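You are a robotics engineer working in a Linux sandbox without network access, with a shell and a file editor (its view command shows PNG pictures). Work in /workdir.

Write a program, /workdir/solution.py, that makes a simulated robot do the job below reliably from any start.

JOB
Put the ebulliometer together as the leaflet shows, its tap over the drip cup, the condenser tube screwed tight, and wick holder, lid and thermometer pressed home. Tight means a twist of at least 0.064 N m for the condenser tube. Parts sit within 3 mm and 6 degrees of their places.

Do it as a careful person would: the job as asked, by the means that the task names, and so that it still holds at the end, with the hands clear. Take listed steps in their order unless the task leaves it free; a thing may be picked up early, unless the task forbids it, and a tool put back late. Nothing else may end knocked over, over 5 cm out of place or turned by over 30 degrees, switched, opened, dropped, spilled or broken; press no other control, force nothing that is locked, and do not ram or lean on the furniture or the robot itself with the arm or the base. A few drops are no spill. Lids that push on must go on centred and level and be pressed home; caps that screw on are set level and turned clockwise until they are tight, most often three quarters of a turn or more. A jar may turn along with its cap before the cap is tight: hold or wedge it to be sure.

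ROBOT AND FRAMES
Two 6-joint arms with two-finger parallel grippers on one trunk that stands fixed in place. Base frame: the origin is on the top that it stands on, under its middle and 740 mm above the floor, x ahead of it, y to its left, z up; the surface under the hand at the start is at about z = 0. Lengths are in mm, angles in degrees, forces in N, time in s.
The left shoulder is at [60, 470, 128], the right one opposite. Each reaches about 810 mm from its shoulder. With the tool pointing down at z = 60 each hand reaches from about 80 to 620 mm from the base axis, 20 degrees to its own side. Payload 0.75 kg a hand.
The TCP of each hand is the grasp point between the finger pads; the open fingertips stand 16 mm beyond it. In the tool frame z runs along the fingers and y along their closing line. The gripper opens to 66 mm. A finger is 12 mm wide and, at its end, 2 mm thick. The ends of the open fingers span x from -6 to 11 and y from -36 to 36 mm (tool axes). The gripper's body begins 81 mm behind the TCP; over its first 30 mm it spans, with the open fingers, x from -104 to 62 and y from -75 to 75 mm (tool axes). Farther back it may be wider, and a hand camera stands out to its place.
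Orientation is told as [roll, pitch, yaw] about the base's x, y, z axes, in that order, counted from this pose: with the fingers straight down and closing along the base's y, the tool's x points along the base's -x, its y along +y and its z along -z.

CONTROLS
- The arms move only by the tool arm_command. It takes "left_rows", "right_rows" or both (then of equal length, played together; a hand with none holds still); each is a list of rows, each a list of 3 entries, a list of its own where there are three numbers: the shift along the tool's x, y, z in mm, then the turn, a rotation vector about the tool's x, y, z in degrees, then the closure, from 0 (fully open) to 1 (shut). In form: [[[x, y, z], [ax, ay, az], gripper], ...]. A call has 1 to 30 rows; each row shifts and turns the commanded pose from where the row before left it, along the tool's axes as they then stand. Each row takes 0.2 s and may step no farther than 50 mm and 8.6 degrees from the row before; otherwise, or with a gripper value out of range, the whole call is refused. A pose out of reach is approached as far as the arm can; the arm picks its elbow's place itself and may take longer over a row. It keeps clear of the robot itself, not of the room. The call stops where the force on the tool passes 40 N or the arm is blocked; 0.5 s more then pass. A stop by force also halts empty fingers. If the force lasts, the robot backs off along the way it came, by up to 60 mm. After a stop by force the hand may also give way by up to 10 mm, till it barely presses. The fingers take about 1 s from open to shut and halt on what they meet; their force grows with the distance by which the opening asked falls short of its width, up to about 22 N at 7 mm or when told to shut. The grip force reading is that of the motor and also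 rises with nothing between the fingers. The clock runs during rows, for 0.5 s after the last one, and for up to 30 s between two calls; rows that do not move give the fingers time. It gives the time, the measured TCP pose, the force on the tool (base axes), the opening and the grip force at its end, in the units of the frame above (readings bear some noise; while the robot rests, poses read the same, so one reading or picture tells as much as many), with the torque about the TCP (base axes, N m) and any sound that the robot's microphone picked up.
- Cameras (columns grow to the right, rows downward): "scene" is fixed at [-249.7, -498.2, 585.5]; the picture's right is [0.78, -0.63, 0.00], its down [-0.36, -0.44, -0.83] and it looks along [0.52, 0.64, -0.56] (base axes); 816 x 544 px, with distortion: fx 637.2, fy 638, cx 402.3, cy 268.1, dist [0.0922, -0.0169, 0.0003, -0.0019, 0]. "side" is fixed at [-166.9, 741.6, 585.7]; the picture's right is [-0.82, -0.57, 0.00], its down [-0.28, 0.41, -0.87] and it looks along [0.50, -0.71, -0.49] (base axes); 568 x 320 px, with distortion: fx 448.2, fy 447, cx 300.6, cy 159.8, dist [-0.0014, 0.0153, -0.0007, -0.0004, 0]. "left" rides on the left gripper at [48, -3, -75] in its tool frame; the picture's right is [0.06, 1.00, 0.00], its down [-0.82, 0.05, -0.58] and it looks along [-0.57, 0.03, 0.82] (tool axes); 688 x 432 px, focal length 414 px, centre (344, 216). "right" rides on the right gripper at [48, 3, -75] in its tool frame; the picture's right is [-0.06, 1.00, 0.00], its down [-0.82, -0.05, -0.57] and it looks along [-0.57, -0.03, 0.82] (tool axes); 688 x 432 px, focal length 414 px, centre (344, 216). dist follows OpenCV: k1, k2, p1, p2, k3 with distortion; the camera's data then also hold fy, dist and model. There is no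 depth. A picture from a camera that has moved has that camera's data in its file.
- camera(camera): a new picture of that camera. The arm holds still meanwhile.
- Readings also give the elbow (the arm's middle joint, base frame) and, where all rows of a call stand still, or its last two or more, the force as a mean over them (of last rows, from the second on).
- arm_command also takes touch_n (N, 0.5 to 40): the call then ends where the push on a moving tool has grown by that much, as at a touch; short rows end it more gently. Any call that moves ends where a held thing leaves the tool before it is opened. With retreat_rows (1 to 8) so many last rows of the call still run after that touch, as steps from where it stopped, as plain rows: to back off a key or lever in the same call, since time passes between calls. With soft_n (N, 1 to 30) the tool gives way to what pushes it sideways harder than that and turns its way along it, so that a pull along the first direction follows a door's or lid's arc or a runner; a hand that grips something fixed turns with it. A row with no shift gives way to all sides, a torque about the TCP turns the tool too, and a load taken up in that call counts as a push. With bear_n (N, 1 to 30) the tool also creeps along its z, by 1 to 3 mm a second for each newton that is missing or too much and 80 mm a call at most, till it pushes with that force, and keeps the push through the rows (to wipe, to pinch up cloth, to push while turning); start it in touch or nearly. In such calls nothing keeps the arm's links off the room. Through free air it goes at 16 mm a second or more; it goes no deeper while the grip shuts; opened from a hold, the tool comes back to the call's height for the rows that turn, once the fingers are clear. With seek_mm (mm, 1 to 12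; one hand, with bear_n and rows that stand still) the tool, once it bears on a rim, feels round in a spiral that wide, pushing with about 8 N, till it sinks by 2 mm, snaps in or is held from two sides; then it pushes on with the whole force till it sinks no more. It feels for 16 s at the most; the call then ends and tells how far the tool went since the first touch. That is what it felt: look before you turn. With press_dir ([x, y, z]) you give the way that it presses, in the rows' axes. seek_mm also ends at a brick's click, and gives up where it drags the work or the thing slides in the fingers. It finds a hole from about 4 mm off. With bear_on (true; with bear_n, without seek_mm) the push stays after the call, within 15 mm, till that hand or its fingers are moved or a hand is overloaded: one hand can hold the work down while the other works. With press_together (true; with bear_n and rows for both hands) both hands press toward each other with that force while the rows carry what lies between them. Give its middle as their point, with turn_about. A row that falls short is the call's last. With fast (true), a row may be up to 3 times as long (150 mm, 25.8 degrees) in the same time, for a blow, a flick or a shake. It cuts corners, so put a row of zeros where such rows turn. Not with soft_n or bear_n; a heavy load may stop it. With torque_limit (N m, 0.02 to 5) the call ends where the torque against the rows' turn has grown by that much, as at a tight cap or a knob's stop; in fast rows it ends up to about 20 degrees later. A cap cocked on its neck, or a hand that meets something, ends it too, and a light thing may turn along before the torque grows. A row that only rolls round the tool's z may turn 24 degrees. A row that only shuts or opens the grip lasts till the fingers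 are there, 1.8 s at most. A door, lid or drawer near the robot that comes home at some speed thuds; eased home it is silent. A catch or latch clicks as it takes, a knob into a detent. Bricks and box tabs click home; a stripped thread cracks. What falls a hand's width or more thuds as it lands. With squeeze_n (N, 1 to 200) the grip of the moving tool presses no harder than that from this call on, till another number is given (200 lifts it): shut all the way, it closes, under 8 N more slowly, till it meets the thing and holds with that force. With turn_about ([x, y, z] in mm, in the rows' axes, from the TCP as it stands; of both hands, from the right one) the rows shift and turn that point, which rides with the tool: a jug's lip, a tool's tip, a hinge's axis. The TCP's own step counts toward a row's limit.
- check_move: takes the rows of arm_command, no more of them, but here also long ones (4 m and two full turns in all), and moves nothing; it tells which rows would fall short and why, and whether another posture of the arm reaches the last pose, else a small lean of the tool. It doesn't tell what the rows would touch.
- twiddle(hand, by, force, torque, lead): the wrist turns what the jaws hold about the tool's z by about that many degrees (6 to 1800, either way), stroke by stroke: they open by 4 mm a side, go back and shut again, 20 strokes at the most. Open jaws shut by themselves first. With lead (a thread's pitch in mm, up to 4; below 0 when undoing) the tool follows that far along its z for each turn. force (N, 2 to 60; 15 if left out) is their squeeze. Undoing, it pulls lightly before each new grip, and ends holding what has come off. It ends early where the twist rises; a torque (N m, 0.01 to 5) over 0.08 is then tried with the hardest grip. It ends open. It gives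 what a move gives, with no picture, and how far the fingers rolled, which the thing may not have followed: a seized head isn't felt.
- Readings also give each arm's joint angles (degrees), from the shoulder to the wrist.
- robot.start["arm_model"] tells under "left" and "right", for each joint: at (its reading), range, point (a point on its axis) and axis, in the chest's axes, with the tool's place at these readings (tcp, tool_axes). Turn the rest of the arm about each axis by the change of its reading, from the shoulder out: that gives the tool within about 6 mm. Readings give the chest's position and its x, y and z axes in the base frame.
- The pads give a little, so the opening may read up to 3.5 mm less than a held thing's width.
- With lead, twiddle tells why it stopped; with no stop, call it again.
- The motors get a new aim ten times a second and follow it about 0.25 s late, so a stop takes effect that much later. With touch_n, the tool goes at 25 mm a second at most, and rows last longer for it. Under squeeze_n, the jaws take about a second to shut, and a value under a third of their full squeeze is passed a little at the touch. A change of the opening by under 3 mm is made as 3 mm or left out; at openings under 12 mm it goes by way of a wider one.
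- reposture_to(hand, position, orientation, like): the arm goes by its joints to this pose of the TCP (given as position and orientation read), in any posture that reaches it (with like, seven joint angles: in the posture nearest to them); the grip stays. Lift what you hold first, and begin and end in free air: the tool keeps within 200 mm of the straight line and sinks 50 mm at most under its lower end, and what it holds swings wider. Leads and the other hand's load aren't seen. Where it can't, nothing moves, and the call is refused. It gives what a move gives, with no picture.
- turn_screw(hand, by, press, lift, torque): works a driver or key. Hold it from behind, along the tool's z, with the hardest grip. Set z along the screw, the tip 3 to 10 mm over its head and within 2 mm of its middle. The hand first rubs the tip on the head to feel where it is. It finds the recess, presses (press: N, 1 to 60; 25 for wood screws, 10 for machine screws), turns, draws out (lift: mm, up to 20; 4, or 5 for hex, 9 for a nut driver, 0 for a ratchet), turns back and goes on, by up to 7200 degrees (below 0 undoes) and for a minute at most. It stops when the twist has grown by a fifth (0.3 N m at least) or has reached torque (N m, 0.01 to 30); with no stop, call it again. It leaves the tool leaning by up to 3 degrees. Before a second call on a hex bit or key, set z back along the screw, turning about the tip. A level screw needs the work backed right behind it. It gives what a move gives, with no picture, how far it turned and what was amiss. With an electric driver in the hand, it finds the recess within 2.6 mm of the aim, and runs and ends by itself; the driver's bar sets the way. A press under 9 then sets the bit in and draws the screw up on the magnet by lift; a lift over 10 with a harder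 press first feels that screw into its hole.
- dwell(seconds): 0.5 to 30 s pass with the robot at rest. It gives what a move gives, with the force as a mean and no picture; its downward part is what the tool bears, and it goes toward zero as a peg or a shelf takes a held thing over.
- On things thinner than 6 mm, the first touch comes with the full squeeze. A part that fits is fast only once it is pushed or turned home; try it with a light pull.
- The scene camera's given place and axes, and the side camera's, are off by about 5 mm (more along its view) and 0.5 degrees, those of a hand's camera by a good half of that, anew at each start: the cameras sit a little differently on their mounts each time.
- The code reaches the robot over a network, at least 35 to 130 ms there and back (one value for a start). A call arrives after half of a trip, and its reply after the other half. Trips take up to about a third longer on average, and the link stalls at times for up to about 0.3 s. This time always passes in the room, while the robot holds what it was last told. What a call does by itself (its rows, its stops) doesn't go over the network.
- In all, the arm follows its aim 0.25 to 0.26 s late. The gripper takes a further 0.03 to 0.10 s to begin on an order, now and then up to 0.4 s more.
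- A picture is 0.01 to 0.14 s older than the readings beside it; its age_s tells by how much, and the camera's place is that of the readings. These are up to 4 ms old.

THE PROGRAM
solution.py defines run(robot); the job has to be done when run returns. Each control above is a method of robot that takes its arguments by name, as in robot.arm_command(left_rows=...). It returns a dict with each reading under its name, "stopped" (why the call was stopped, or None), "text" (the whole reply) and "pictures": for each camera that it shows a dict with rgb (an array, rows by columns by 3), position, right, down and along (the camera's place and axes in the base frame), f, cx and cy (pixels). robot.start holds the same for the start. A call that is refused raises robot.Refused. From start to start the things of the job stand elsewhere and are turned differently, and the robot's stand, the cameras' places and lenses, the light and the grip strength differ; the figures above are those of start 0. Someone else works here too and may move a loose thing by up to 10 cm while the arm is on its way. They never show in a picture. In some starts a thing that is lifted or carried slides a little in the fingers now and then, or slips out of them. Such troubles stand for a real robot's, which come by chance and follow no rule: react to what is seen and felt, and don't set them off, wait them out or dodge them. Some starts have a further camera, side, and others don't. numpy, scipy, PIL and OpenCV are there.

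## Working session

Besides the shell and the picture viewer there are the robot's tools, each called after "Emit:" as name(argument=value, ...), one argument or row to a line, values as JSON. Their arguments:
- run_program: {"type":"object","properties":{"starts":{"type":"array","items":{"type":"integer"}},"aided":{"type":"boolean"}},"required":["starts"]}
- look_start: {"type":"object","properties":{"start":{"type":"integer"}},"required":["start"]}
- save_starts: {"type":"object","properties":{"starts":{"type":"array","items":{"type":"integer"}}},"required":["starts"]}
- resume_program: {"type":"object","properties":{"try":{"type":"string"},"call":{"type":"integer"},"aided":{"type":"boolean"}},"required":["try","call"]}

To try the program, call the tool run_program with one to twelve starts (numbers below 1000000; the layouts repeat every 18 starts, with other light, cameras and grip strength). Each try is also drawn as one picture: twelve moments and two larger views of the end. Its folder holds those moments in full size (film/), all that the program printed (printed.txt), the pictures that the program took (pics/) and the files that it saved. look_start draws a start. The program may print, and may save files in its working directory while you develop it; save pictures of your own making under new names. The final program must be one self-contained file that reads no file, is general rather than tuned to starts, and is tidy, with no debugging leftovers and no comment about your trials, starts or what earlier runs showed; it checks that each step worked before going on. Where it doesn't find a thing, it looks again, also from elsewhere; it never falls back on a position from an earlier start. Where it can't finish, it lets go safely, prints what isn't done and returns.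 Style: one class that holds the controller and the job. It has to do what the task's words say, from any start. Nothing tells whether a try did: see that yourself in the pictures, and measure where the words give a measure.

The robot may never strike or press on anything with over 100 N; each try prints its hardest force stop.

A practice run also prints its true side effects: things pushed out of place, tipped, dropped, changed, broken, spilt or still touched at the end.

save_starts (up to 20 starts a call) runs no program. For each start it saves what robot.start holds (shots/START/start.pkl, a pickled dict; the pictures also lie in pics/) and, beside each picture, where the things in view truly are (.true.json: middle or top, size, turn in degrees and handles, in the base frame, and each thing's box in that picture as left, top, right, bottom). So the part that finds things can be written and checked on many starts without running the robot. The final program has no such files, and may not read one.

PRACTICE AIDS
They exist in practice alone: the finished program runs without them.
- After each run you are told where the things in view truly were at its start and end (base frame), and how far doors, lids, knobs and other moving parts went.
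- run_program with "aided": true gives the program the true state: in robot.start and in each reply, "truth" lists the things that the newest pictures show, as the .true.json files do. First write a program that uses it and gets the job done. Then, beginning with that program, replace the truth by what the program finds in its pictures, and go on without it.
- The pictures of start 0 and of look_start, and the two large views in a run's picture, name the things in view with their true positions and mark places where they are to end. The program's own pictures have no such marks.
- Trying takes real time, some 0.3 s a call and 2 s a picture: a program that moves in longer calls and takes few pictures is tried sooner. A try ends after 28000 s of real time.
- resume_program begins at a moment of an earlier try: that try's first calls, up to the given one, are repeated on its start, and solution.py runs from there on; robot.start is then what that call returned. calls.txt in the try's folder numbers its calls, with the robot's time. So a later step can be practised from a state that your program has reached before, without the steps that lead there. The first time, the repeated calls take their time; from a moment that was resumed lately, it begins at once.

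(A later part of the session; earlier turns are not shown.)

```bash
cd /workdir && cat src/d_estimate.py
```

```text
# ---------------------------------------------------------------- the job

ARM_DOUBT = np.r_[7, 7, 5, radians([0.2, 0.2, 0.3, 0.7, 0.7, 0.7, 1.5, 2.5, 2.5]),
                  0.5, 0.5, 0.5, radians([0.12, 0.12, 0.12]), 3, 3, 3, radians([0.3, 0.3, 0.3])]
SLOTS = {"left": slice(0, 24), "right": slice(24, 48),
         **{name: slice(48 + 6 * index, 54 + 6 * index) for index, name in enumerate(SHAPES)}}
RACKED = ("tube", "thermometer", "wick")
RACK_DEPTH = {"tube": 22, "thermometer": 16, "wick": 23}
SEARCH_ORDER = ("foot", "rack", "leaflet", "boiler", "chimney", "cup", "jacket", "lamp", "lid", *RACKED)
GOOD_SUPPORT, SURE = 0.5, 0.8
WALL_AHEAD, WALL_RIGHT = 700.0, -660.0
LIFT = 45.0
PLAY = {"foot": (0.8, 0.4), "lamp": (0.5, 0), "cup": (0.5, 0), "chimney": (0.4, 1), "boiler": (0.4, 1.5), "jacket": (0.3, 0)}
NUDGES = [(0, 0), (0, 0), (1.2, 0), (-1, 0.8)]
YAW_LIMIT = radians(3.5)
COLLAR, COLLAR_GAP, PITCH, TIGHT, SLOT_PLAY = shift(z=31.5), 32.0, 1.5, 0.15, radians(7)
LEANS, HEADINGS = radians(np.arange(0, 80, 15)), radians(np.arange(-180, 180, 15))
WAYS_OUT = np.array([(0, 0, -55), (48, 0, -22), (-48, 0, -22)], float)
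WAYS_IN = WAYS_OUT[:2]  # from these the hand's camera sees what is to be gripped
YAWS = spin(2, radians(np.arange(0, 360, 4)))
# Where a hand stands to see the table: heading from its shoulder toward the middle, reach of the
# tool, its own heading from there, and its lean.
SWEEP = np.array([(-10, 220, -120, -10), (20, 260, -140, -10), (40, 260, -120, -10), (80, 270, -120, -10),
                  (100, 330, -80, -10), (90, 400, -100, -10), (60, 330, -60, -10), (20, 400, -100, -10),
                  (20, 330, 40, -10), (30, 340, 40, 15), (70, 400, 160, -10), (62, 270, 0, 10)], float)


class Assembler:
    def __init__(self, robot):
        self.robot = robot
        self.reading = robot.start
        self.rng = np.random.default_rng(0)
        self.error = {hand: np.zeros(24) for hand in SIDE}
        self.posture = {hand: self.joints(hand) for hand in SIDE}
        self.poses = {}  # in the base frame, or in the tool frame of the hand that holds the thing
        self.holder = {}
        self.votes = {}  # for each of the YAWS of a thing, how well it has matched the pictures
        self.built = ["foot"]
        self.subject = None  # the part that is being worked on
        self.open_view = {}
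        self.lost = set()
        self.origin = {}  # where each part was picked up
        self.turn = np.eye(4)  # how the part in hand is to be turned on its seat
        self.snapped = False
        self.closure = {hand: 0.0 for hand in SIDE}
        self.lead = {hand: np.zeros(6) for hand in SIDE}  # how far the commanded joints are ahead of the real ones
        self.cov = np.diag(np.r_[ARM_DOUBT, ARM_DOUBT, np.zeros(6 * len(SHAPES))] ** 2)

    # ------------------------------------------------------------ what is known

    def joints(self, hand):
        axes = Rotation.from_euler("xyz", self.reading[hand + "_orientation"], degrees=True).as_matrix()
        return solve_joints(hand, pose(self.reading[hand + "_position"], axes) @ DOWN)

    def gap(self, hand):
        return self.reading[hand + "_finger_gap"]

    def frames(self, hand, joints=None):
        return true_frames(hand, self.joints(hand) if joints is None else joints, self.error[hand])

    def tool(self, hand):
        return self.frames(hand)[2]

    def where(self, name, joints=None):
        hand = self.holder.get(name)
        if hand is None:
            return self.poses[name]
        return self.frames(hand, joints and joints[hand])[2] @ self.poses[name]

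    def slopes(self, name, joints=None):
        """How a thing twists, in its own frame, with each entry of the filter's state."""
        slopes = np.zeros((6, len(self.cov)))
        slopes[:, SLOTS[name]] = np.eye(6)
        hand = self.holder.get(name)
        if hand:
            slopes[:, SLOTS[hand]] = adjoint(inv(self.poses[name])) @ error_slopes(
                hand, joints[hand] if joints else self.joints(hand), self.error[hand])[0]
        return slopes

    def assume(self, name, frame, doubt, on=None):
        """Starts the estimate of a thing anew; it shares the uncertainty of the thing it is on."""
        self.poses[name] = frame
        self.holder.pop(name, None)
        self.votes[name] = np.zeros(len(YAWS))
        slopes = np.zeros((6, len(self.cov)))
        if on:
            slopes[:, SLOTS[on]] = adjoint(inv(frame) @ self.poses[on])
        self.rebase(name, slopes, doubt)

    def rebase(self, name, slopes, doubt):
        slot = SLOTS[name]
        self.cov[slot] = slopes @ self.cov
        self.cov[:, slot] = self.cov @ slopes.T
        self.cov[slot, slot] += doubt

    def hand_over(self, name, hand):
        """From now on a thing rides with this hand or, with None, stays where it is."""
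        self.drift({side: self.joints(side) for side in SIDE})
        frame, slopes = self.where(name), self.slopes(name)
        self.holder.pop(name, None)
        if hand:
            self.holder[name] = hand
            frame = inv(self.tool(hand)) @ frame
            slopes[:, SLOTS[hand]] -= adjoint(inv(frame)) @ error_slopes(hand, self.joints(hand), self.error[hand])[0]
        self.poses[name] = frame
        self.rebase(name, slopes, 0)

    def unsettle(self, names, doubt, centre=np.eye(4)):
        """Allows for a common move of these things about a frame that is given in the first one's."""
        slopes = np.zeros((len(self.cov), 6))
        for name in names:
            slopes[SLOTS[name]] = adjoint(inv(self.where(name)) @ self.where(names[0]) @ centre)
        self.cov = self.cov + slopes @ doubt @ slopes.T

    def stack(self, name):
        """A thing and the fitted parts that stand on it."""
        return [name] + [part for rider in self.built[1:] if STEPS[rider].base == name for part in self.stack(rider)]

    def jostle(self, scale=1.0):
        """Allows for the play that the fitted parts have in their seats."""
        for name, (across, yaw) in PLAY.items():
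            if name in self.built:
                self.unsettle(self.stack(name), spread(scale * across, 0, 0, scale * yaw))

    def drift(self, joints):
        """The part of an arm's error that belongs to its posture fades as the arm moves."""
        for hand in SIDE:
            keep = np.exp(-norm(joints[hand] - self.posture[hand]) / 0.8)
            index = SLOTS[hand].start + np.arange(12, 18)
            self.error[hand][12:18] *= keep
            self.cov[index] *= keep
            self.cov[:, index] *= keep
            self.cov[index, index] += (1 - keep ** 2) * ARM_DOUBT[12:18] ** 2
        self.posture = joints

    def absorb(self, slopes, fit, floor):
        gain = self.cov @ slopes.T @ inv(np.eye(6) + fit.information @ (slopes @ self.cov @ slopes.T + floor))
        self.cov = self.cov - gain @ fit.information @ slopes @ self.cov
        self.cov = (self.cov + self.cov.T) / 2
        step = gain @ fit.pull
        self.error = {hand: error + step[SLOTS[hand]] for hand, error in self.error.items()}
        self.poses = {name: frame @ twist(step[SLOTS[name]]) for name, frame in self.poses.items()}

    def belief(self):
        return deepcopy((self.cov, self.error, self.poses, self.votes, self.posture))

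    def restore(self, belief):
        self.cov, self.error, self.poses, self.votes, self.posture = deepcopy(belief)

    # ------------------------------------------------------------ seeing

    def add_view(self, picture, hand):
        view = make_view(picture, hand, {side: self.joints(side) for side in SIDE}, {side: self.gap(side) for side in SIDE})
        if view.gaps[hand] > OPEN - 2:
            self.observe_fingers(view)
            self.open_view[hand] = view
        mask_fingers(view, MOUNT[hand] @ twist(self.error[hand][18:]))
        return view

    def observe_fingers(self, view):
        """The open fingers show how the camera sits on the hand."""
        frame = inv(MOUNT[view.hand] @ twist(self.error[view.hand][18:]))
        samples = finger_shape(view.gaps[view.hand]).samples
        samples = samples[view.free[pixel_index(view, project(view, placed(frame, samples[:, :3])))]]
        slopes = np.zeros((6, len(self.cov)))
        slopes[:, SLOTS[view.hand]][:, 18:] = -adjoint(inv(frame))
        floor = spread(0.7, tilt=0.4)
        fit = self.best_fit(view, frame, lambda _: (samples[:, :3], samples[:, 3:6]), slopes @ self.cov @ slopes.T + floor)
        if fit and fit.support > GOOD_SUPPORT:
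            self.absorb(slopes, fit, floor)

    def camera(self, view):
        return self.frames(view.hand, view.joints[view.hand])[3]

    def unhidden(self, view, name, points):
        """The indices of those points of a thing that neither the robot nor another thing hides."""
        other, camera = OTHER[view.hand], self.camera(view)
        balls = np.vstack([FIXED_BALLS, arm_balls(self.frames(other, view.joints[other]), view.gaps[other])])
        index = np.flatnonzero(~hidden_by_balls(balls, points, camera[:3, 3]).any(1))
        for blocker in self.poses.keys() - {name}:
            local, solid = inv(self.where(blocker, view.joints)), SHAPES[blocker]
            targets, source = placed(local, points[index]), (local @ camera)[:3, 3]
            if hidden_by_balls(np.array([[*solid.centre, solid.radius]]), targets, source).any():
                index = index[~hidden_by_shape(solid, targets, source)]
        return index

    def visible_edges(self, view, name, frame):
        """Points and directions of the edges that show when a thing has this pose before the camera."""
        form, eye = SHAPES[name], inv(frame)[:3, 3]
        points = edge_points(form.samples, eye)
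        seen = placed(frame, points)
        index = np.flatnonzero((seen[:, 2] > 25) & view.free[pixel_index(view, project(view, seen))])
        if len(index):
            index = index[~hidden_by_shape(form, points[index], eye)]
            index = index[self.unhidden(view, name, placed(self.camera(view), seen[index]))]
        return points[index], form.samples[index, 3:6]

    def best_fit(self, view, frame, edges_at, prior):
        points, directions = edges_at(frame)
        if len(points) < 14:
            return None
        fits = []
        starts = search_twists(view, frame, points, directions, prior, self.rng)
        if starts.any():
            points, directions = edges_at(frame @ twist(starts[0]))
        if len(points) < 14:
            return None
        for start in starts:
            fit = fit_edges(view, frame, points, directions, prior, start)
            fit.merit = fit.support - 0.004 * fit.twist @ solve(prior + 1e-12 * np.eye(6), fit.twist)
            fits.append(fit)
        return max(fits, key=lambda fit: fit.merit)

    def sighting(self, view, name):
        """The pose of a thing before the camera, its slopes and the error that any one picture leaves."""
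        frame = inv(self.camera(view)) @ self.where(name, view.joints)
        centre = placed(frame, SHAPES[name].centre[None])[0]
        if norm(centre) > 900 or (abs(centre[:2]) > (0.85, 0.55) * centre[2:] + 1.3 * SHAPES[name].radius).any():
            return None
        slopes = self.slopes(name, view.joints)
        slopes[:, SLOTS[view.hand]] -= adjoint(inv(frame)) @ error_slopes(
            view.hand, view.joints[view.hand], self.error[view.hand])[1]
        sight = np.r_[centre @ frame[:3, :3], 0, 0, 0]
        floor = spread(0.1 + 0.0005 * norm(centre), tilt=0.25) * (25 if name == "leaflet" else 1)
        return frame, slopes, floor + np.outer(sight, sight) * 0.006 ** 2

    def vote(self, view, name, frame):
        """Counts what a picture says for each turn of a thing about its axis, and turns the thing
        if another one than its own is ahead. Tells if it did."""
        tolerance = max(1.5, 0.8 * view.focal / norm(placed(frame, SHAPES[name].centre[None])))
        votes = self.votes[name] + [turn_support(view, option, *self.visible_edges(view, name, option), tolerance)
                                    for option in frame @ YAWS]
        best = votes.argmax() if votes.max() > votes[[-2, -1, 0, 1, 2]].max() + 1.5 else 0
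        self.votes[name] = np.roll(votes - votes.max(), -best).clip(-40)
        if best:
            for poses in (self.poses, self.origin):
                if name in poses:
                    poses[name] = poses[name] @ YAWS[best]
            self.rebase(name, adjoint(inv(YAWS[best])) @ np.eye(len(self.cov))[SLOTS[name]], spread(1, 0, 0, 4))
        return best != 0

    def observe(self, view, name, voting=True):
        """Fits a thing to a picture and, if it fits, corrects all that is known. Gives the fit, or
        None where too little of the thing shows."""
        self.drift(view.joints)
        sighting = self.sighting(view, name)
        if sighting is None:
            return None
        frame, slopes, floor = sighting
        fit = self.best_fit(view, frame, lambda at: self.visible_edges(view, name, at), slopes @ self.cov @ slopes.T + floor)
        if fit and fit.support > 0.4 and voting and name in ("chimney", "boiler") and name not in self.built:
            if self.vote(view, name, frame @ twist(fit.twist)):
                return self.observe(view, name, False)
        if fit and fit.support > GOOD_SUPPORT:
            self.absorb(slopes, fit, floor)
        return fit

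    def foresee(self, view, name):
        """Narrows the uncertainty as a picture that is yet to be taken would."""
        sighting = self.sighting(view, name)
        if sighting:
            frame, slopes, floor = sighting
            points, directions = self.visible_edges(view, name, frame)
            if len(points) > 25:
                rates = edge_slopes(view, frame, points, directions)[2]
                noise = (0.6 + (2 * MODEL_ERROR * view.focal / norm(frame[:3, 3])) ** 2) * (1 + len(points) / 150)
                self.absorb(slopes, SimpleNamespace(information=rates.T @ rates / noise, pull=np.zeros(6)), floor)

    def watch(self, view, name):
        """Observes a thing, and allows for a jump where a pose well off its estimate fits clearly better."""
        before = self.belief()
        fit = self.observe(view, name)
        if fit and fit.support < 0.75:
            after = self.belief()
            self.restore(before)
            if name in self.holder:
                self.loosen(name, 4)
            else:
                self.unsettle([name], spread(4, 1.5, 2), pose(SHAPES[name].centre))
            wide = self.observe(view, name, False)
            if wide and wide.support > max(fit.support + 0.12, GOOD_SUPPORT + 0.1):
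                return wide
            self.restore(after)
        return fit

    def observe_all(self, view):
        names = sorted(self.poses, key=lambda name: (name == self.subject, np.trace(self.cov[SLOTS[name], SLOTS[name]])))
        return {name: (self.watch if name == self.subject else self.observe)(view, name) for name in names}

    def evidence(self, name, views):
        """How well the pictures bear out the assumed pose of a thing; they refine it on the way."""
        total = 0.0
        for view in views:
            fit = self.observe(view, name)
            if fit:
                total += (fit.support - GOOD_SUPPORT) * min(1.0, 2.5 * fit.count / len(SHAPES[name].samples))
            if total < -0.2:
                break
        return total

    def candidates(self, name, views, toppled):
        """Poses that a thing may have: in its seat, in the rack, or on the table, there also in these
        toppled poses. Each comes with its doubt in level axes, what it stands on, and the pictures."""
        if name in self.origin:
            rule = STEPS[name]
            yield self.seat(name) @ shift(z=rule.entry / 2), spread(2, rule.entry / 2, 4), rule.base, views
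        if name in RACKED and "rack" in self.poses:
            for x in (-65, 0, 65):
                hole = self.poses["rack"] @ shift(x, 0, RACK_DEPTH[name])
                if all(norm(hole - self.where(other)) > 30 for other in RACKED if other in self.poses):
                    yield hole, spread(0.5, 5 if toppled else 0.4, 0.4, 0), "rack", views
        guesses = [(support, frame, view) for rest in [np.eye(4)] * (name not in RACKED) + toppled for view in views
                   for support, frame in guess_poses(view, self.camera(view), SHAPES[name], rest,
                                                     partial(self.unhidden, view, name), self.rng) if not self.taken(frame)]
        for _, frame, view in sorted(guesses, key=lambda guess: -guess[0])[:8 + 6 * len(toppled)]:
            doubt = spread(15, 0.05, 0.05, 0 if SHAPES[name].round else 6) if frame[2, 2] > 0.9 else spread(8, 1, 2.5, 6)
            yield frame, doubt, None, [view] + [other for other in views if other is not view]

    def find(self, name, views, toppled):
        """Keeps the pose of a thing that the pictures bear out best. Gives its evidence, or 0 without one."""
        self.poses.pop(name, None)
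        before, best, most = self.belief(), None, 0.3 if toppled else 0.15
        for frame, doubt, on, pictures in self.candidates(name, views, toppled):
            level = adjoint(inv(pose(axes=frame[:3, :3])))
            self.assume(name, frame, level @ doubt @ level.T, on)
            total = self.evidence(name, pictures)
            if total > most:
                best, most = self.belief(), total
            self.restore(before)
            if most > SURE and not toppled:
                break
        self.restore(best or before)
        return most if best else 0

    def taken(self, frame):
        """Whether a known thing stands at this place."""
        return any(distance_to_shape(SHAPES[name], placed(inv(self.where(name)), frame[None, :3, 3] + 14 * Z))[0] < 0
                   for name in self.poses)
```

```bash
cd /workdir && cat src/e_motion.py
```

```text
    # ------------------------------------------------------------ moving

    def joints_for(self, hand, tool):
        return true_joints(hand, tool, self.error[hand])

    def load_balls(self, hand):
        """Balls round what a hand holds, in its tool frame."""
        return np.vstack([np.zeros((0, 4))] + [moved_balls(self.poses[name], SHAPES[name].balls)
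                                               for name, holder in self.holder.items() if holder == hand])

    def clearance(self, hand, joints):
        """The least room round an arm and its load, for each row of joints."""
        frames = self.frames(hand, joints)
        balls = np.concatenate([arm_balls(frames, self.gap(hand)), moved_balls(frames[2], self.load_balls(hand))], -2)
        return self.room(hand, balls).min(-1)

    def room(self, hand, balls, ignore=(), other_joints=None):
        """How far each ball of an arm keeps from the table, the things and the rest of the robot."""
        centres, other = balls[..., :3], OTHER[hand]
        behind_trunk = np.hypot((centres[..., 0] + 0.33 * centres[..., 2]).clip(0), centres[..., 1])
        room = np.min([centres[..., 2], WALL_AHEAD - centres[..., 0], centres[..., 1] - WALL_RIGHT, behind_trunk], 0)
        for name in self.poses:
            if name not in ignore and self.holder.get(name) != hand:
                local, form = placed(inv(self.where(name)), centres), SHAPES[name]
                near = norm(local - form.centre, axis=-1) < form.radius + 110 + 60 * (name in self.lost)
                distance = distance_to_shape(form, local[near])
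                if name in self.lost:  # it may be anywhere near its last place
                    distance = np.maximum(distance - 60, np.minimum(distance, balls[near][:, 3] + 10))
                room[near] = np.minimum(room[near], distance)
        obstacles = np.vstack([FIXED_BALLS, arm_balls(self.frames(other, other_joints), self.gap(other)) + [0, 0, 0, 15]])
        squares = (centres * centres).sum(-1)[..., None] - 2 * centres @ obstacles[:, :3].T + (obstacles[:, :3] ** 2).sum(1)
        room = np.minimum(room, (np.sqrt(squares.clip(0)) - obstacles[:, 3]).min(-1))
        return room - balls[..., 3]

    def send(self, hand, rows, **options):
        self.reading = self.robot.arm_command(**{hand + "_rows": rows}, **options)
        self.snapped |= "snap" in str(self.reading.get("heard"))
        return self.reading["stopped"]

    def play(self, hand, path, rest=0, **options):
        """Sends the steps between the rows of joints, then some rows of rest. Tells why it stopped."""
        tools = link_frames(hand, np.vstack([path] + [path[-1]] * rest))[2]
        rows = [[step[:3].tolist(), np.degrees(step[3:]).tolist(), self.closure[hand]]
                for step in untwist(inv(tools[:-1]) @ tools[1:])]
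        before = self.joints(hand)
        for index in range(0, len(rows), 30):
            if self.send(hand, rows[index:index + 30], **options):
                break
        self.lead[hand] = self.lead[hand] + path[-1] - path[0] - (self.joints(hand) - before)
        return self.reading["stopped"]

    def move(self, hand, change, pace=40.0, rest=1, **options):
        """Changes the joints through free air, along a straight line between them."""
        before = self.joints(hand)
        tools = link_frames(hand, before + np.linspace(0, 1, 21)[:, None] * change)[2]
        steps = untwist(inv(tools[:-1]) @ tools[1:])
        count = int(20 * max(norm(steps[:, :3], axis=1).max() / pace, norm(steps[:, 3:], axis=1).max() / radians(8))) + 1
        shares = np.linspace(0, 1, count + 1) if count < 3 else np.r_[0, np.linspace(0.4, count - 0.4, count + 1) / count, 1]
        stopped = self.play(hand, before + shares[:, None] * change, rest, **options)
        moved = self.joints(hand) - before
        self.lead[hand] = np.where(abs(moved) > radians(0.15), np.sign(moved) * JOINT_PLAY,
                                   self.lead[hand].clip(-JOINT_PLAY, JOINT_PLAY))
        return stopped

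    def check_short(self, hand, tool):
        """Moves that are made without a planned route must not swing the hand round."""
        if tool is None or norm(untwist(inv(self.tool(hand)) @ tool)[3:]) > radians(22):
            raise RuntimeError(f"the {hand} hand is not placed for the next move")

    def step_to(self, hand, goal, **options):
        """One move toward the joints of the goal, with the play of each joint taken up."""
        change = goal - self.joints(hand)
        self.check_short(hand, self.frames(hand, goal)[2] if np.isfinite(goal).all() else None)
        taken_up = (np.sign(change) * JOINT_PLAY - self.lead[hand]) * (abs(change) / radians(0.1)).clip(0, 1) ** 2
        return self.move(hand, change + taken_up, **options)

    def settle(self, hand, tool, point=np.zeros(3), across=0.5, up=1.5, tries=6):
        """Brings a point of the tool to where it lies at this pose of the tool, and tells if it got there."""
        for _ in range(tries + 1):
            miss = (placed(self.tool(hand), point[None]) - placed(tool, point[None]))[0]
            if norm(miss[:2]) < across and abs(miss[2]) < up and norm(untwist(inv(tool) @ self.tool(hand))[3:]) < radians(0.6):
                return True
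            goal = self.joints_for(hand, tool)
            if _ == tries or np.isnan(goal).any() or self.step_to(hand, goal, pace=15):
                return False

    def glide(self, hand, tool, pace=15.0):
        """Moves the tool along a straight line."""
        self.check_short(hand, tool)
        start = self.tool(hand)
        change = untwist(inv(start) @ tool)
        count = int(max(norm(change[:3]) / pace, norm(change[3:]) / radians(5))) + 1
        path = self.joints_for(hand, start @ twist(np.linspace(0, 1, count + 1)[:, None] * change))
        if np.isnan(path).any():
            raise RuntimeError("the way leads out of reach")
        heading = np.sign(path[1] - path[0]) * JOINT_PLAY
        path[1:] += (heading - self.lead[hand]) * (abs(path[-1] - path[0]) / radians(0.3)).clip(0, 1)
        stopped = self.play(hand, path, rest=1)
        moved = self.joints(hand) - path[0]
        self.lead[hand] = np.where(abs(moved) > radians(0.15), np.sign(moved) * JOINT_PLAY,
                                   self.lead[hand].clip(-JOINT_PLAY, JOINT_PLAY))
        return stopped

    def route(self, hand, goal, detours=0):
        """Joint waypoints that lead to the goal with room to spare, or None. So many random
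        postures near each end are tried as well."""
        nodes = [self.joints(hand), goal]
        shares = np.linspace(0, 1, 17)[:, None]
        if self.clearance(hand, nodes[0] + shares * (goal - nodes[0])).min() > 40:
            return [goal]
        for end in nodes[:2]:
            tool = self.frames(hand, end)[2]
            inward = unit((SHOULDER[hand] - tool[:3, 3]) * [1, 1, 0])
            options = [self.joints_for(hand, pose(up * Z + back * inward) @ tool)
                       for up, back in ((50, 0), (20, 70), (110, 40), (170, 130))]
            if detours:
                near = end + self.rng.normal(size=(6 * detours, 6)) * self.rng.uniform(0.05, 0.4, (6 * detours, 1))
                options += list(near[(joint_margin(near) > 0) & (self.clearance(hand, near) > 20)][:detours])
            nodes += [option for option in options if joint_margin(option) > 0] + [np.r_[end[0], PARKED[1:5], end[5]]]
        nodes = np.array(nodes)
        first, second = np.triu_indices(len(nodes), 1)
        paths = nodes[first, None] + shares * (nodes[second] - nodes[first])[:, None]
        room = self.clearance(hand, paths)
        lengths = norm(np.diff(self.frames(hand, paths)[2][..., :3, 3], axis=1), axis=2).sum(1)
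        costs = np.full((len(nodes),) * 2, np.inf)
        costs[first, second] = costs[second, first] = np.where(
            room.min(1) > min(8, room[0, 0] - 2, room[0, -1] - 2),
            120 + lengths * (1 + (((45 - room).clip(0) / 12) ** 4).mean(1)), np.inf)
        previous = shortest_path(costs, indices=1, return_predecessors=True)[1]
        waypoints, index = [], previous[0]
        while index >= 0:
            waypoints.append(nodes[index])
            index = previous[index]
        return waypoints or None

    def travel(self, hand, goal):
        if np.isnan(goal).any():
            raise RuntimeError(f"the place is out of the {hand} arm's reach")
        waypoints = self.route(hand, goal) or self.route(hand, goal, 12)
        if waypoints is None:
            raise RuntimeError(f"the {hand} arm finds no free way")
        for waypoint in waypoints:
            stopped = self.move(hand, waypoint - self.joints(hand), pace=30 if hand in self.holder.values() else 45,
                                rest=int(waypoint is waypoints[-1]))
            if stopped:
                raise RuntimeError(f"the {hand} arm was stopped: {stopped}")

    def set_gap(self, hand, gap, **options):
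        self.closure[hand] = float(np.clip(1 - gap / OPEN, 0, 1))
        self.play(hand, self.joints(hand)[None], rest=2, **options)

    def park(self, hand):
        if abs(self.joints(hand) - PARKED).max() > 0.1:
            self.travel(hand, PARKED)

    # ------------------------------------------------------------ looking

    def shoot(self, hand):
        return self.add_view(self.robot.camera(camera=hand)["pictures"][hand], hand)

    def look(self, hand):
        return self.observe_all(self.shoot(hand))

    def lookouts(self, hand, point, dips, distances):
        """The joints at which a hand has room to face a point with its camera."""
        heading, dip, distance = (grid.ravel() for grid in np.meshgrid(HEADINGS, radians(dips), distances))
        tools = pointing(heading, radians(55) - dip)
        cameras = tools @ MOUNT[hand]
        tools[:, :3, 3] = point - cameras[:, :3, 3] - distance[:, None] * cameras[:, :3, 2]
        joints = self.joints_for(hand, tools)
        joints = joints[joint_margin(joints) > radians(4)]
        return joints[self.clearance(hand, joints) > 28]

    def views_round(self, point, distances):
        """Pictures of the table round a point, from directions as unlike as the free hands allow."""
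        views, eyes = [], []
        for hand in sorted(SIDE.keys() - self.holder.values(), key=lambda side: norm(SHOULDER[side] - point)):
            options = self.lookouts(hand, point, (40, 55, 70), distances)
            if len(options) and OTHER[hand] not in self.holder.values():
                self.park(OTHER[hand])
                options = self.lookouts(hand, point, (40, 55, 70), distances)
            for _ in range(min(len(options), 2 if views else 3)):
                places = self.frames(hand, options)[3][:, :3, 3]
                index = np.argmax(np.min([norm(places - eye, axis=1) for eye in eyes or [point]], 0) + 0.5 * places[:, 2])
                if self.route(hand, options[index]):
                    self.travel(hand, options[index])
                    views.append(self.shoot(hand))
                eyes.append(places[index])
        return views

    def relocate(self, name):
        """Finds again a thing that has been moved or dropped. Till it is sure, it looks round the last
        place, closely at the best guess, over the whole table and closely once more."""
        views = []
        for distances in ((330, 400), (210, 250), None, (210, 250)):
            if distances and name in self.poses:
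                views += self.views_round(placed(self.poses[name], SHAPES[name].centre[None])[0] * [1, 1, 0], distances)
            elif not distances:
                views += self.sweep(1)
            evidence = self.refind(name, views)
            self.note("refind", name, evidence)
            if evidence > SURE:
                break
        if not evidence:
            raise RuntimeError(f"the {name} is nowhere to be seen")
        self.lost.discard(name)

    def refind(self, name, views):
        """Looks for a thing in these pictures; what stands on it goes with it."""
        before, last = self.belief(), self.poses.get(name)
        riders = [part for part in RACKED if part not in self.origin] if name == "rack" else self.stack(name)[1:]
        offsets = {rider: inv(last) @ self.poses.pop(rider) for rider in riders if rider in self.poses and last is not None}
        evidence = self.find(name, views, [] if name in self.built else TOPPLED.get(name, []))
        if not evidence:
            self.restore(before)
            return 0
        for rider, offset in offsets.items():
            self.assume(rider, self.poses[name] @ offset, spread(0.7, 0.3, 0.5), name)
        return evidence

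    def sweep(self, scatter=0.0):
        """Pictures of the whole table from both hands, taken from above all that stands on it."""
        views = []
        for hand, side in SIDE.items():
            self.park(OTHER[hand])
            for heading, reach, twirl, lean in SWEEP + scatter * self.rng.uniform((-10, -40, -30, 0), (10, 10, 30, 25), SWEEP.shape):
                tool = (pose(SHOULDER[hand] * [1, 1, 0]) @ spin(2, side * radians(heading)) @ shift(reach, 0, 300)
                        @ pointing(side * radians(twirl), radians(lean)))
                goal = self.joints_for(hand, tool)
                if hand not in self.holder.values() and joint_margin(goal) > 0 and self.clearance(hand, goal[None])[0] > 30:
                    self.travel(hand, goal)
                    views.append(self.shoot(hand))
        return views

    def survey(self):
        """Finds all things and calibrates both arms on them."""
        for hand in SIDE:
            self.move(hand, (PARKED - self.joints(hand)) * [0, 1, 1, 1, 1, 0], rest=0)
        views = self.sweep()
        for name in SEARCH_ORDER:
            self.find(name, views, [])
        self.cov = np.diag(np.r_[ARM_DOUBT, ARM_DOUBT, np.zeros(6 * len(SHAPES))] ** 2)
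        for name, frame in self.poses.items():
            if name in RACKED:
                self.assume(name, frame, spread(0.5, 0.4, 0.4, 0), "rack" if "rack" in self.poses else None)
            else:
                self.assume(name, frame, spread(5, 0.05, 0.05, 0 if SHAPES[name].round else 2))
        for view in views:
            self.observe_all(view)
        self.lost = SHAPES.keys() - self.poses.keys() - {"leaflet"}
```

```bash
cd /workdir && sed -n 1,270p src/f_skills.py
```

```text
    # ------------------------------------------------------------ watching a part

    def seat(self, name):
        return self.where(STEPS[name].base) @ STEPS[name].seat

    def misfit(self, name):
        """The twist of a part from its seat; a round part has no turn."""
        offset = inv(self.seat(name)) @ self.where(name)
        yaw = 0 if SHAPES[name].round else np.arctan2(offset[1, 0], offset[0, 0])
        return np.r_[offset[:3, 3], -offset[1, 2], offset[0, 2], yaw]

    def misfit_slopes(self, name):
        base = STEPS[name].base
        return self.slopes(name) - adjoint(inv(self.where(name)) @ self.where(base)) @ self.slopes(base)

    def doubt(self, slopes):
        """The uncertainty of a twist as one length."""
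        return np.sqrt(np.diag(slopes @ self.cov @ slopes.T) @ [1, 1, 0.4, 8 ** 2, 8 ** 2, 15 ** 2])

    def look_at(self, hand, name, used):
        """Takes the picture that tells most about a part and its seat, from a place not yet used."""
        point = placed(self.seat(name), np.array([[0, 0, max(self.misfit(name)[2], 0) + 12]]))[0]
        options = [joints for joints in self.lookouts(hand, point, (14, 27, 42), (170, 220, 290, 380))
                   if all(norm(joints - other) > 0.35 for other in used)]
        before, slopes, doubts = self.belief(), self.misfit_slopes(name), []
        for joints in options:
            view = SimpleNamespace(**vars(self.open_view[hand]))
            view.joints = {hand: joints, OTHER[hand]: self.joints(OTHER[hand])}
            view.gaps = {side: self.gap(side) for side in SIDE}
            self.drift(view.joints)
            self.foresee(view, STEPS[name].base)
            self.foresee(view, name)
            doubts.append(self.doubt(slopes) * (1 + 0.03 * norm(joints - self.joints(hand))))
            self.restore(before)
        for index in np.argsort(doubts)[:4]:
            if self.route(hand, options[index]):
                used.append(options[index])
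                self.travel(hand, options[index])
                return self.look(hand)

    def inspect(self, hand, name, enough, least=1):
        """Looks at a part from the side till its offset from its seat is known; tells if it is."""
        used = []
        for count in range(4):
            if count >= least and self.doubt(self.misfit_slopes(name)) < enough:
                return True
            self.look_at(hand, name, used)
        return self.doubt(self.misfit_slopes(name)) < enough + 0.5

    # ------------------------------------------------------------ planning a grip

    def effort(self, hand, tools, gap, ignore=()):
        """A price for tool poses that grows near obstacles and the joints' limits."""
        joints = self.joints_for(hand, tools)
        margin = np.degrees(joint_margin(joints))
        prices = np.full(margin.shape, np.inf)
        reached = margin > 1.5
        if reached.any():
            balls = arm_balls(self.frames(hand, joints[reached]), gap)
            room = self.room(hand, balls, ignore, PARKED)
            crowding = (np.exp(-room.clip(0) / (1 + 0.3 * balls[..., 3])) * balls[..., 3] / 4).sum(-1)
            prices[reached] = np.where(room.min(-1) > -1, crowding + 6 * np.exp(-margin[reached] / 9), np.inf)
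        return prices

    def access(self, hand, tools, gap, ignore=()):
        """The price of reaching each tool pose, and the shift of the tool from which it is best reached."""
        prices = np.array([sum(self.effort(hand, tools @ pose(share * way), gap, ignore) for share in (0.5, 1)) / 2
                           for way in WAYS_IN])
        return self.effort(hand, tools, gap, ignore) + prices.min(0), WAYS_IN[prices.argmin(0)]

    def plan(self, name, start, goal, arrival, any_turn):
        """The hand and grip that take a part best from one pose to another, and its turn there."""
        gap, best = min(OPEN, STEPS[name].width + 22), SimpleNamespace(price=np.inf)
        leans = (LEANS if start[2, 2] > 0.9 else HEADINGS)[:, None]
        holds = grips(STEPS[name].tips, leans, HEADINGS)
        lowest = placed(start @ holds, np.array([(x, y * gap / 2, 16) for x in (-2, 8) for y in (-1, 1)]))[..., 2].min(-1)
        holds = inv(start) @ shift(z=(1.5 - lowest).clip(0, 6)) @ start @ holds
        for hand in SIDE:
            taking, ways = self.access(hand, start @ holds, gap)
            taking += self.effort(hand, shift(z=LIFT) @ start @ holds, gap, [name]) + 0.8 * leans ** 2
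            leaving = self.access(hand, goal @ holds, gap, [name])[0] + self.effort(hand, goal @ arrival @ holds, gap, [name])
            if name == "chimney":
                taking[:, abs(np.cos(HEADINGS)) > 0.8] = np.inf  # a finger would be on the slot
            for turn in range(len(HEADINGS) if any_turn else 1):
                prices = taking + np.roll(leaving, -turn, 1)
                index = np.unravel_index(prices.argmin(), prices.shape)
                if prices[index] < best.price:
                    best = SimpleNamespace(price=prices[index], hand=hand, grip=holds[index], way=ways[index], gap=gap,
                                           turn=spin(2, HEADINGS[turn] - HEADINGS[0]))
        return best

    def plan_fitting(self, name, start):
        return self.plan(name, start, self.seat(name), STEPS[name].arrival, SHAPES[name].round)

    def plan_stopover(self, name):
        """A free place on the table by way of which a part gets to its seat, with the grip that takes it there."""
        spots = np.array([(x, y, 8) for x in range(140, 420, 30) for y in range(-210, 211, 30)], float)
        apart = np.min([distance_to_shape(SHAPES[other], placed(inv(self.where(other)), spots))
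                        for other in self.poses if other != name], 0)
        merit = np.minimum(apart, 110) - 0.15 * norm(spots[:, :2] - (230, 0), axis=1)
        best = (np.inf, None, None)
        rests = [spin(2, yaw) for yaw in ([0] if SHAPES[name].round else HEADINGS[::4]) if name not in RACKED]
        if self.where(name)[2, 2] < 0.9:
            centred = pose(-turned(TOPPLED[name][0], SHAPES[name].centre) * [1, 1, 0]) @ TOPPLED[name][0]
            rests += list(spin(2, HEADINGS[::4]) @ centred)
        for index in np.argsort(-merit)[:12:4]:
            for rest in rests:
                spot = shift(*spots[index, :2]) @ rest
                plan = self.plan(name, self.where(name), spot, shift(z=LIFT), SHAPES[name].round)
                if plan.price < best[0]:
                    kept, self.poses[name] = self.poses[name], spot
                    price = plan.price + self.plan_fitting(name, spot).price
                    self.poses[name] = kept
                    best = min(best, (price, spot, plan), key=lambda option: option[0])
            if best[0] < 25:
                break
        return best

    # ------------------------------------------------------------ taking and leaving

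    def reach(self, name, plan):
        """Brings the open fingers round a thing, looking at it on the way."""
        hand = plan.hand
        self.park(OTHER[hand])
        self.travel(hand, self.joints_for(hand, self.where(name) @ plan.grip @ pose(plan.way)))
        self.unsettle([name], spread(1.5, 0.2))
        self.confirm(hand, name)
        self.closure[hand] = 1 - plan.gap / OPEN
        for share in (0.6, 0.35, 0.15):
            self.step_to(hand, self.joints_for(hand, self.where(name) @ plan.grip @ pose(share * plan.way)), pace=15, rest=0)
        self.settle(hand, self.where(name) @ plan.grip, PAD[:3, 3], 1.5, 1.5, 3)
        self.confirm(hand, name)
        self.settle(hand, self.where(name) @ plan.grip, PAD[:3, 3], 1.1, 1.1, 4)

    def confirm(self, hand, name):
        fit = self.look(hand)[name]
        if not fit or fit.support < GOOD_SUPPORT:
            self.lost.add(name)
            raise RuntimeError(f"the {name} is not where it was")

    def holds(self, name):
        return abs(self.gap(self.holder[name]) - STEPS[name].width + 1.2) < 4

    def check_grip(self, name):
        if not self.holds(name):
            raise RuntimeError(f"the fingers do not hold the {name}")

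    def take(self, name, plan):
        hand = plan.hand
        self.note("plan", name, plan)
        self.reach(name, plan)
        self.origin[name] = self.where(name)
        self.hand_over(name, hand)
        self.set_gap(hand, 0, squeeze_n=STEPS[name].squeeze)
        self.poses[name] = shift(y=-(self.poses[name] @ plan.grip @ PAD)[1, 3]) @ self.poses[name]
        self.loosen(name, 0.5)
        self.check_grip(name)
        self.glide(hand, shift(z=LIFT) @ self.tool(hand), pace=8)
        self.check_grip(name)

    def loosen(self, name, slide):
        """Allows for a slide of a held thing along the pads."""
        doubt = np.diag(np.r_[1, 0.4, 1, radians([0.6, 1.5, 0.6])] * slide) ** 2
        self.unsettle([name], doubt, inv(self.poses[name]) @ PAD)

    def carry(self, name, frame):
        """Brings a held thing to a pose and sees how it then sits in the fingers."""
        hand = self.holder[name]
        self.travel(hand, self.joints_for(hand, self.tool_for(name, frame)))
        self.check_grip(name)
        self.loosen(name, 2.5)
        self.look(hand)

    def release(self, name):
        hand = self.holder[name]
        self.bear(name, [2, 0])
        self.hand_over(name, None)
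        self.set_gap(hand, min(OPEN, STEPS[name].width + 22))
        self.back_off(hand)
        self.unsettle([name], spread(1.2, 1.5, 1.5, 0 if SHAPES[name].round else 2))

    def back_off(self, hand):
        """Draws the loose fingers away, by the way that has most room, and opens them."""
        paths = [self.tool(hand) @ pose([way / 2, way]) for way in WAYS_OUT]
        paths = [path for path in paths if joint_margin(self.joints_for(hand, path[-1])) > -0.05]
        if paths:
            self.glide(hand, min(paths, key=lambda path: self.effort(hand, path, self.gap(hand)).sum())[-1], pace=10)
        self.set_gap(hand, OPEN)

    def put_down(self, name, frame):
        self.carry(name, shift(z=LIFT) @ frame)
        self.glide(self.holder[name], self.tool_for(name, shift(z=25) @ frame))
        self.feed(name, frame, 20 if name in RACKED and frame[2, 2] > 0.9 else 4)
        self.release(name)

    # ------------------------------------------------------------ fitting

    def tool_for(self, name, frame):
        """The tool pose at which a held thing has this pose."""
        return frame @ inv(self.poses[name])

    def feed(self, name, seat, entry):
        """Lowers a held part along the axis of a seat, in small steps, till it rests on something.
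        Above the entry it is steered; below, the fit guides it."""
        hand, up = self.holder[name], seat[:3, 2] if seat[2, 2] > 0.9 else Z

        def rise():
            return up @ (self.where(name) - seat)[:3, 3]

        behind, height = 0.0, rise()
        while height > -6 and behind < 12:
            stride = 3.0 if height > entry - 5 else np.clip(height - 8, 3, 12)
            aim = pose(-stride * up) @ (self.where(name) if height < entry - 4 else pose(height * up) @ seat)
            self.step_to(hand, self.joints_for(hand, self.tool_for(name, aim)), pace=15, rest=0)
            self.check_grip(name)
            sunk = height - rise()
            behind, height = max(behind + stride - sunk, 0), height - sunk
            self.note("feed", name, behind)
            if behind > 3.2 and sunk < 1 and height < entry + 3:
                self.bear(name, [8])
                sunk = height - rise()
                behind, height = 0.0, height - sunk
                if sunk < 1.5:
                    return

    def tool_slopes(self, hand):
        """How the tool shifts and turns, in the base's axes, with each joint."""
        tools = link_frames(hand, self.joints(hand) + np.vstack([np.zeros(6), 1e-5 * np.eye(6)]))[2]
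        return np.c_[tools[1:, :3, 3] - tools[0, :3, 3], untwist(tools[1:] @ inv(tools[0]))[:, 3:]] / 1e-5

    def bear(self, name, forces):
        """Pushes a held part straight down with each force in turn, by straining the soft joints."""
        hand = self.holder[name]
        start = self.tool(hand)
        for force in forces:
            tool, joints = self.tool(hand), self.joints(hand)
            wanted = force * np.r_[Z, np.cross((self.where(name) - tool)[:3, 3], Z)]
            felt = np.r_[self.reading[hand + "_contact_force"], 1000 * np.array(self.reading[hand + "_ft_torque"])]
            level = self.joints_for(hand, shift(z=tool[2, 3] - start[2, 3]) @ start)
            self.play(hand, np.linspace(joints, level + self.tool_slopes(hand) @ (felt - wanted) / JOINT_STIFFNESS, 3), rest=1)
            self.lead[hand] = np.zeros(6)
            self.note("bear", name, force)

    def press(self, name):
        """Pushes harder and harder till the part snaps home."""
        for force in range(12, 37, 4):
            if not self.snapped or force <= STEPS[name].press:
                self.bear(name, [force])

    def insert(self, name, turn):
        """Lowers a held part into its seat while the other hand watches; tries anew where it sticks."""
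        hand, rule = self.holder[name], STEPS[name]
        other = OTHER[hand]
        self.carry(name, self.seat(name) @ rule.arrival @ turn)
        self.unsettle(self.built, spread(1.5, 0, 0, 0.7))
        if not self.inspect(other, name, 1.3):
            fit = self.look(other)["foot"]
            if fit and fit.support < GOOD_SUPPORT:
                self.lost.add("foot")
            raise RuntimeError(f"the {name} or its seat does not show")
        self.note("arrived", name)
        for aside in NUDGES:
            self.glide(hand, self.tool_for(name, self.seat(name) @ shift(z=rule.entry + 11) @ turn), pace=10)
            self.loosen(name, 0.4)
            self.look(other)
            self.inspect(other, name, 0.58)
            self.note("hover", name)
            self.snapped = False
            self.feed(name, self.seat(name) @ shift(*aside) @ turn, rule.entry)
```

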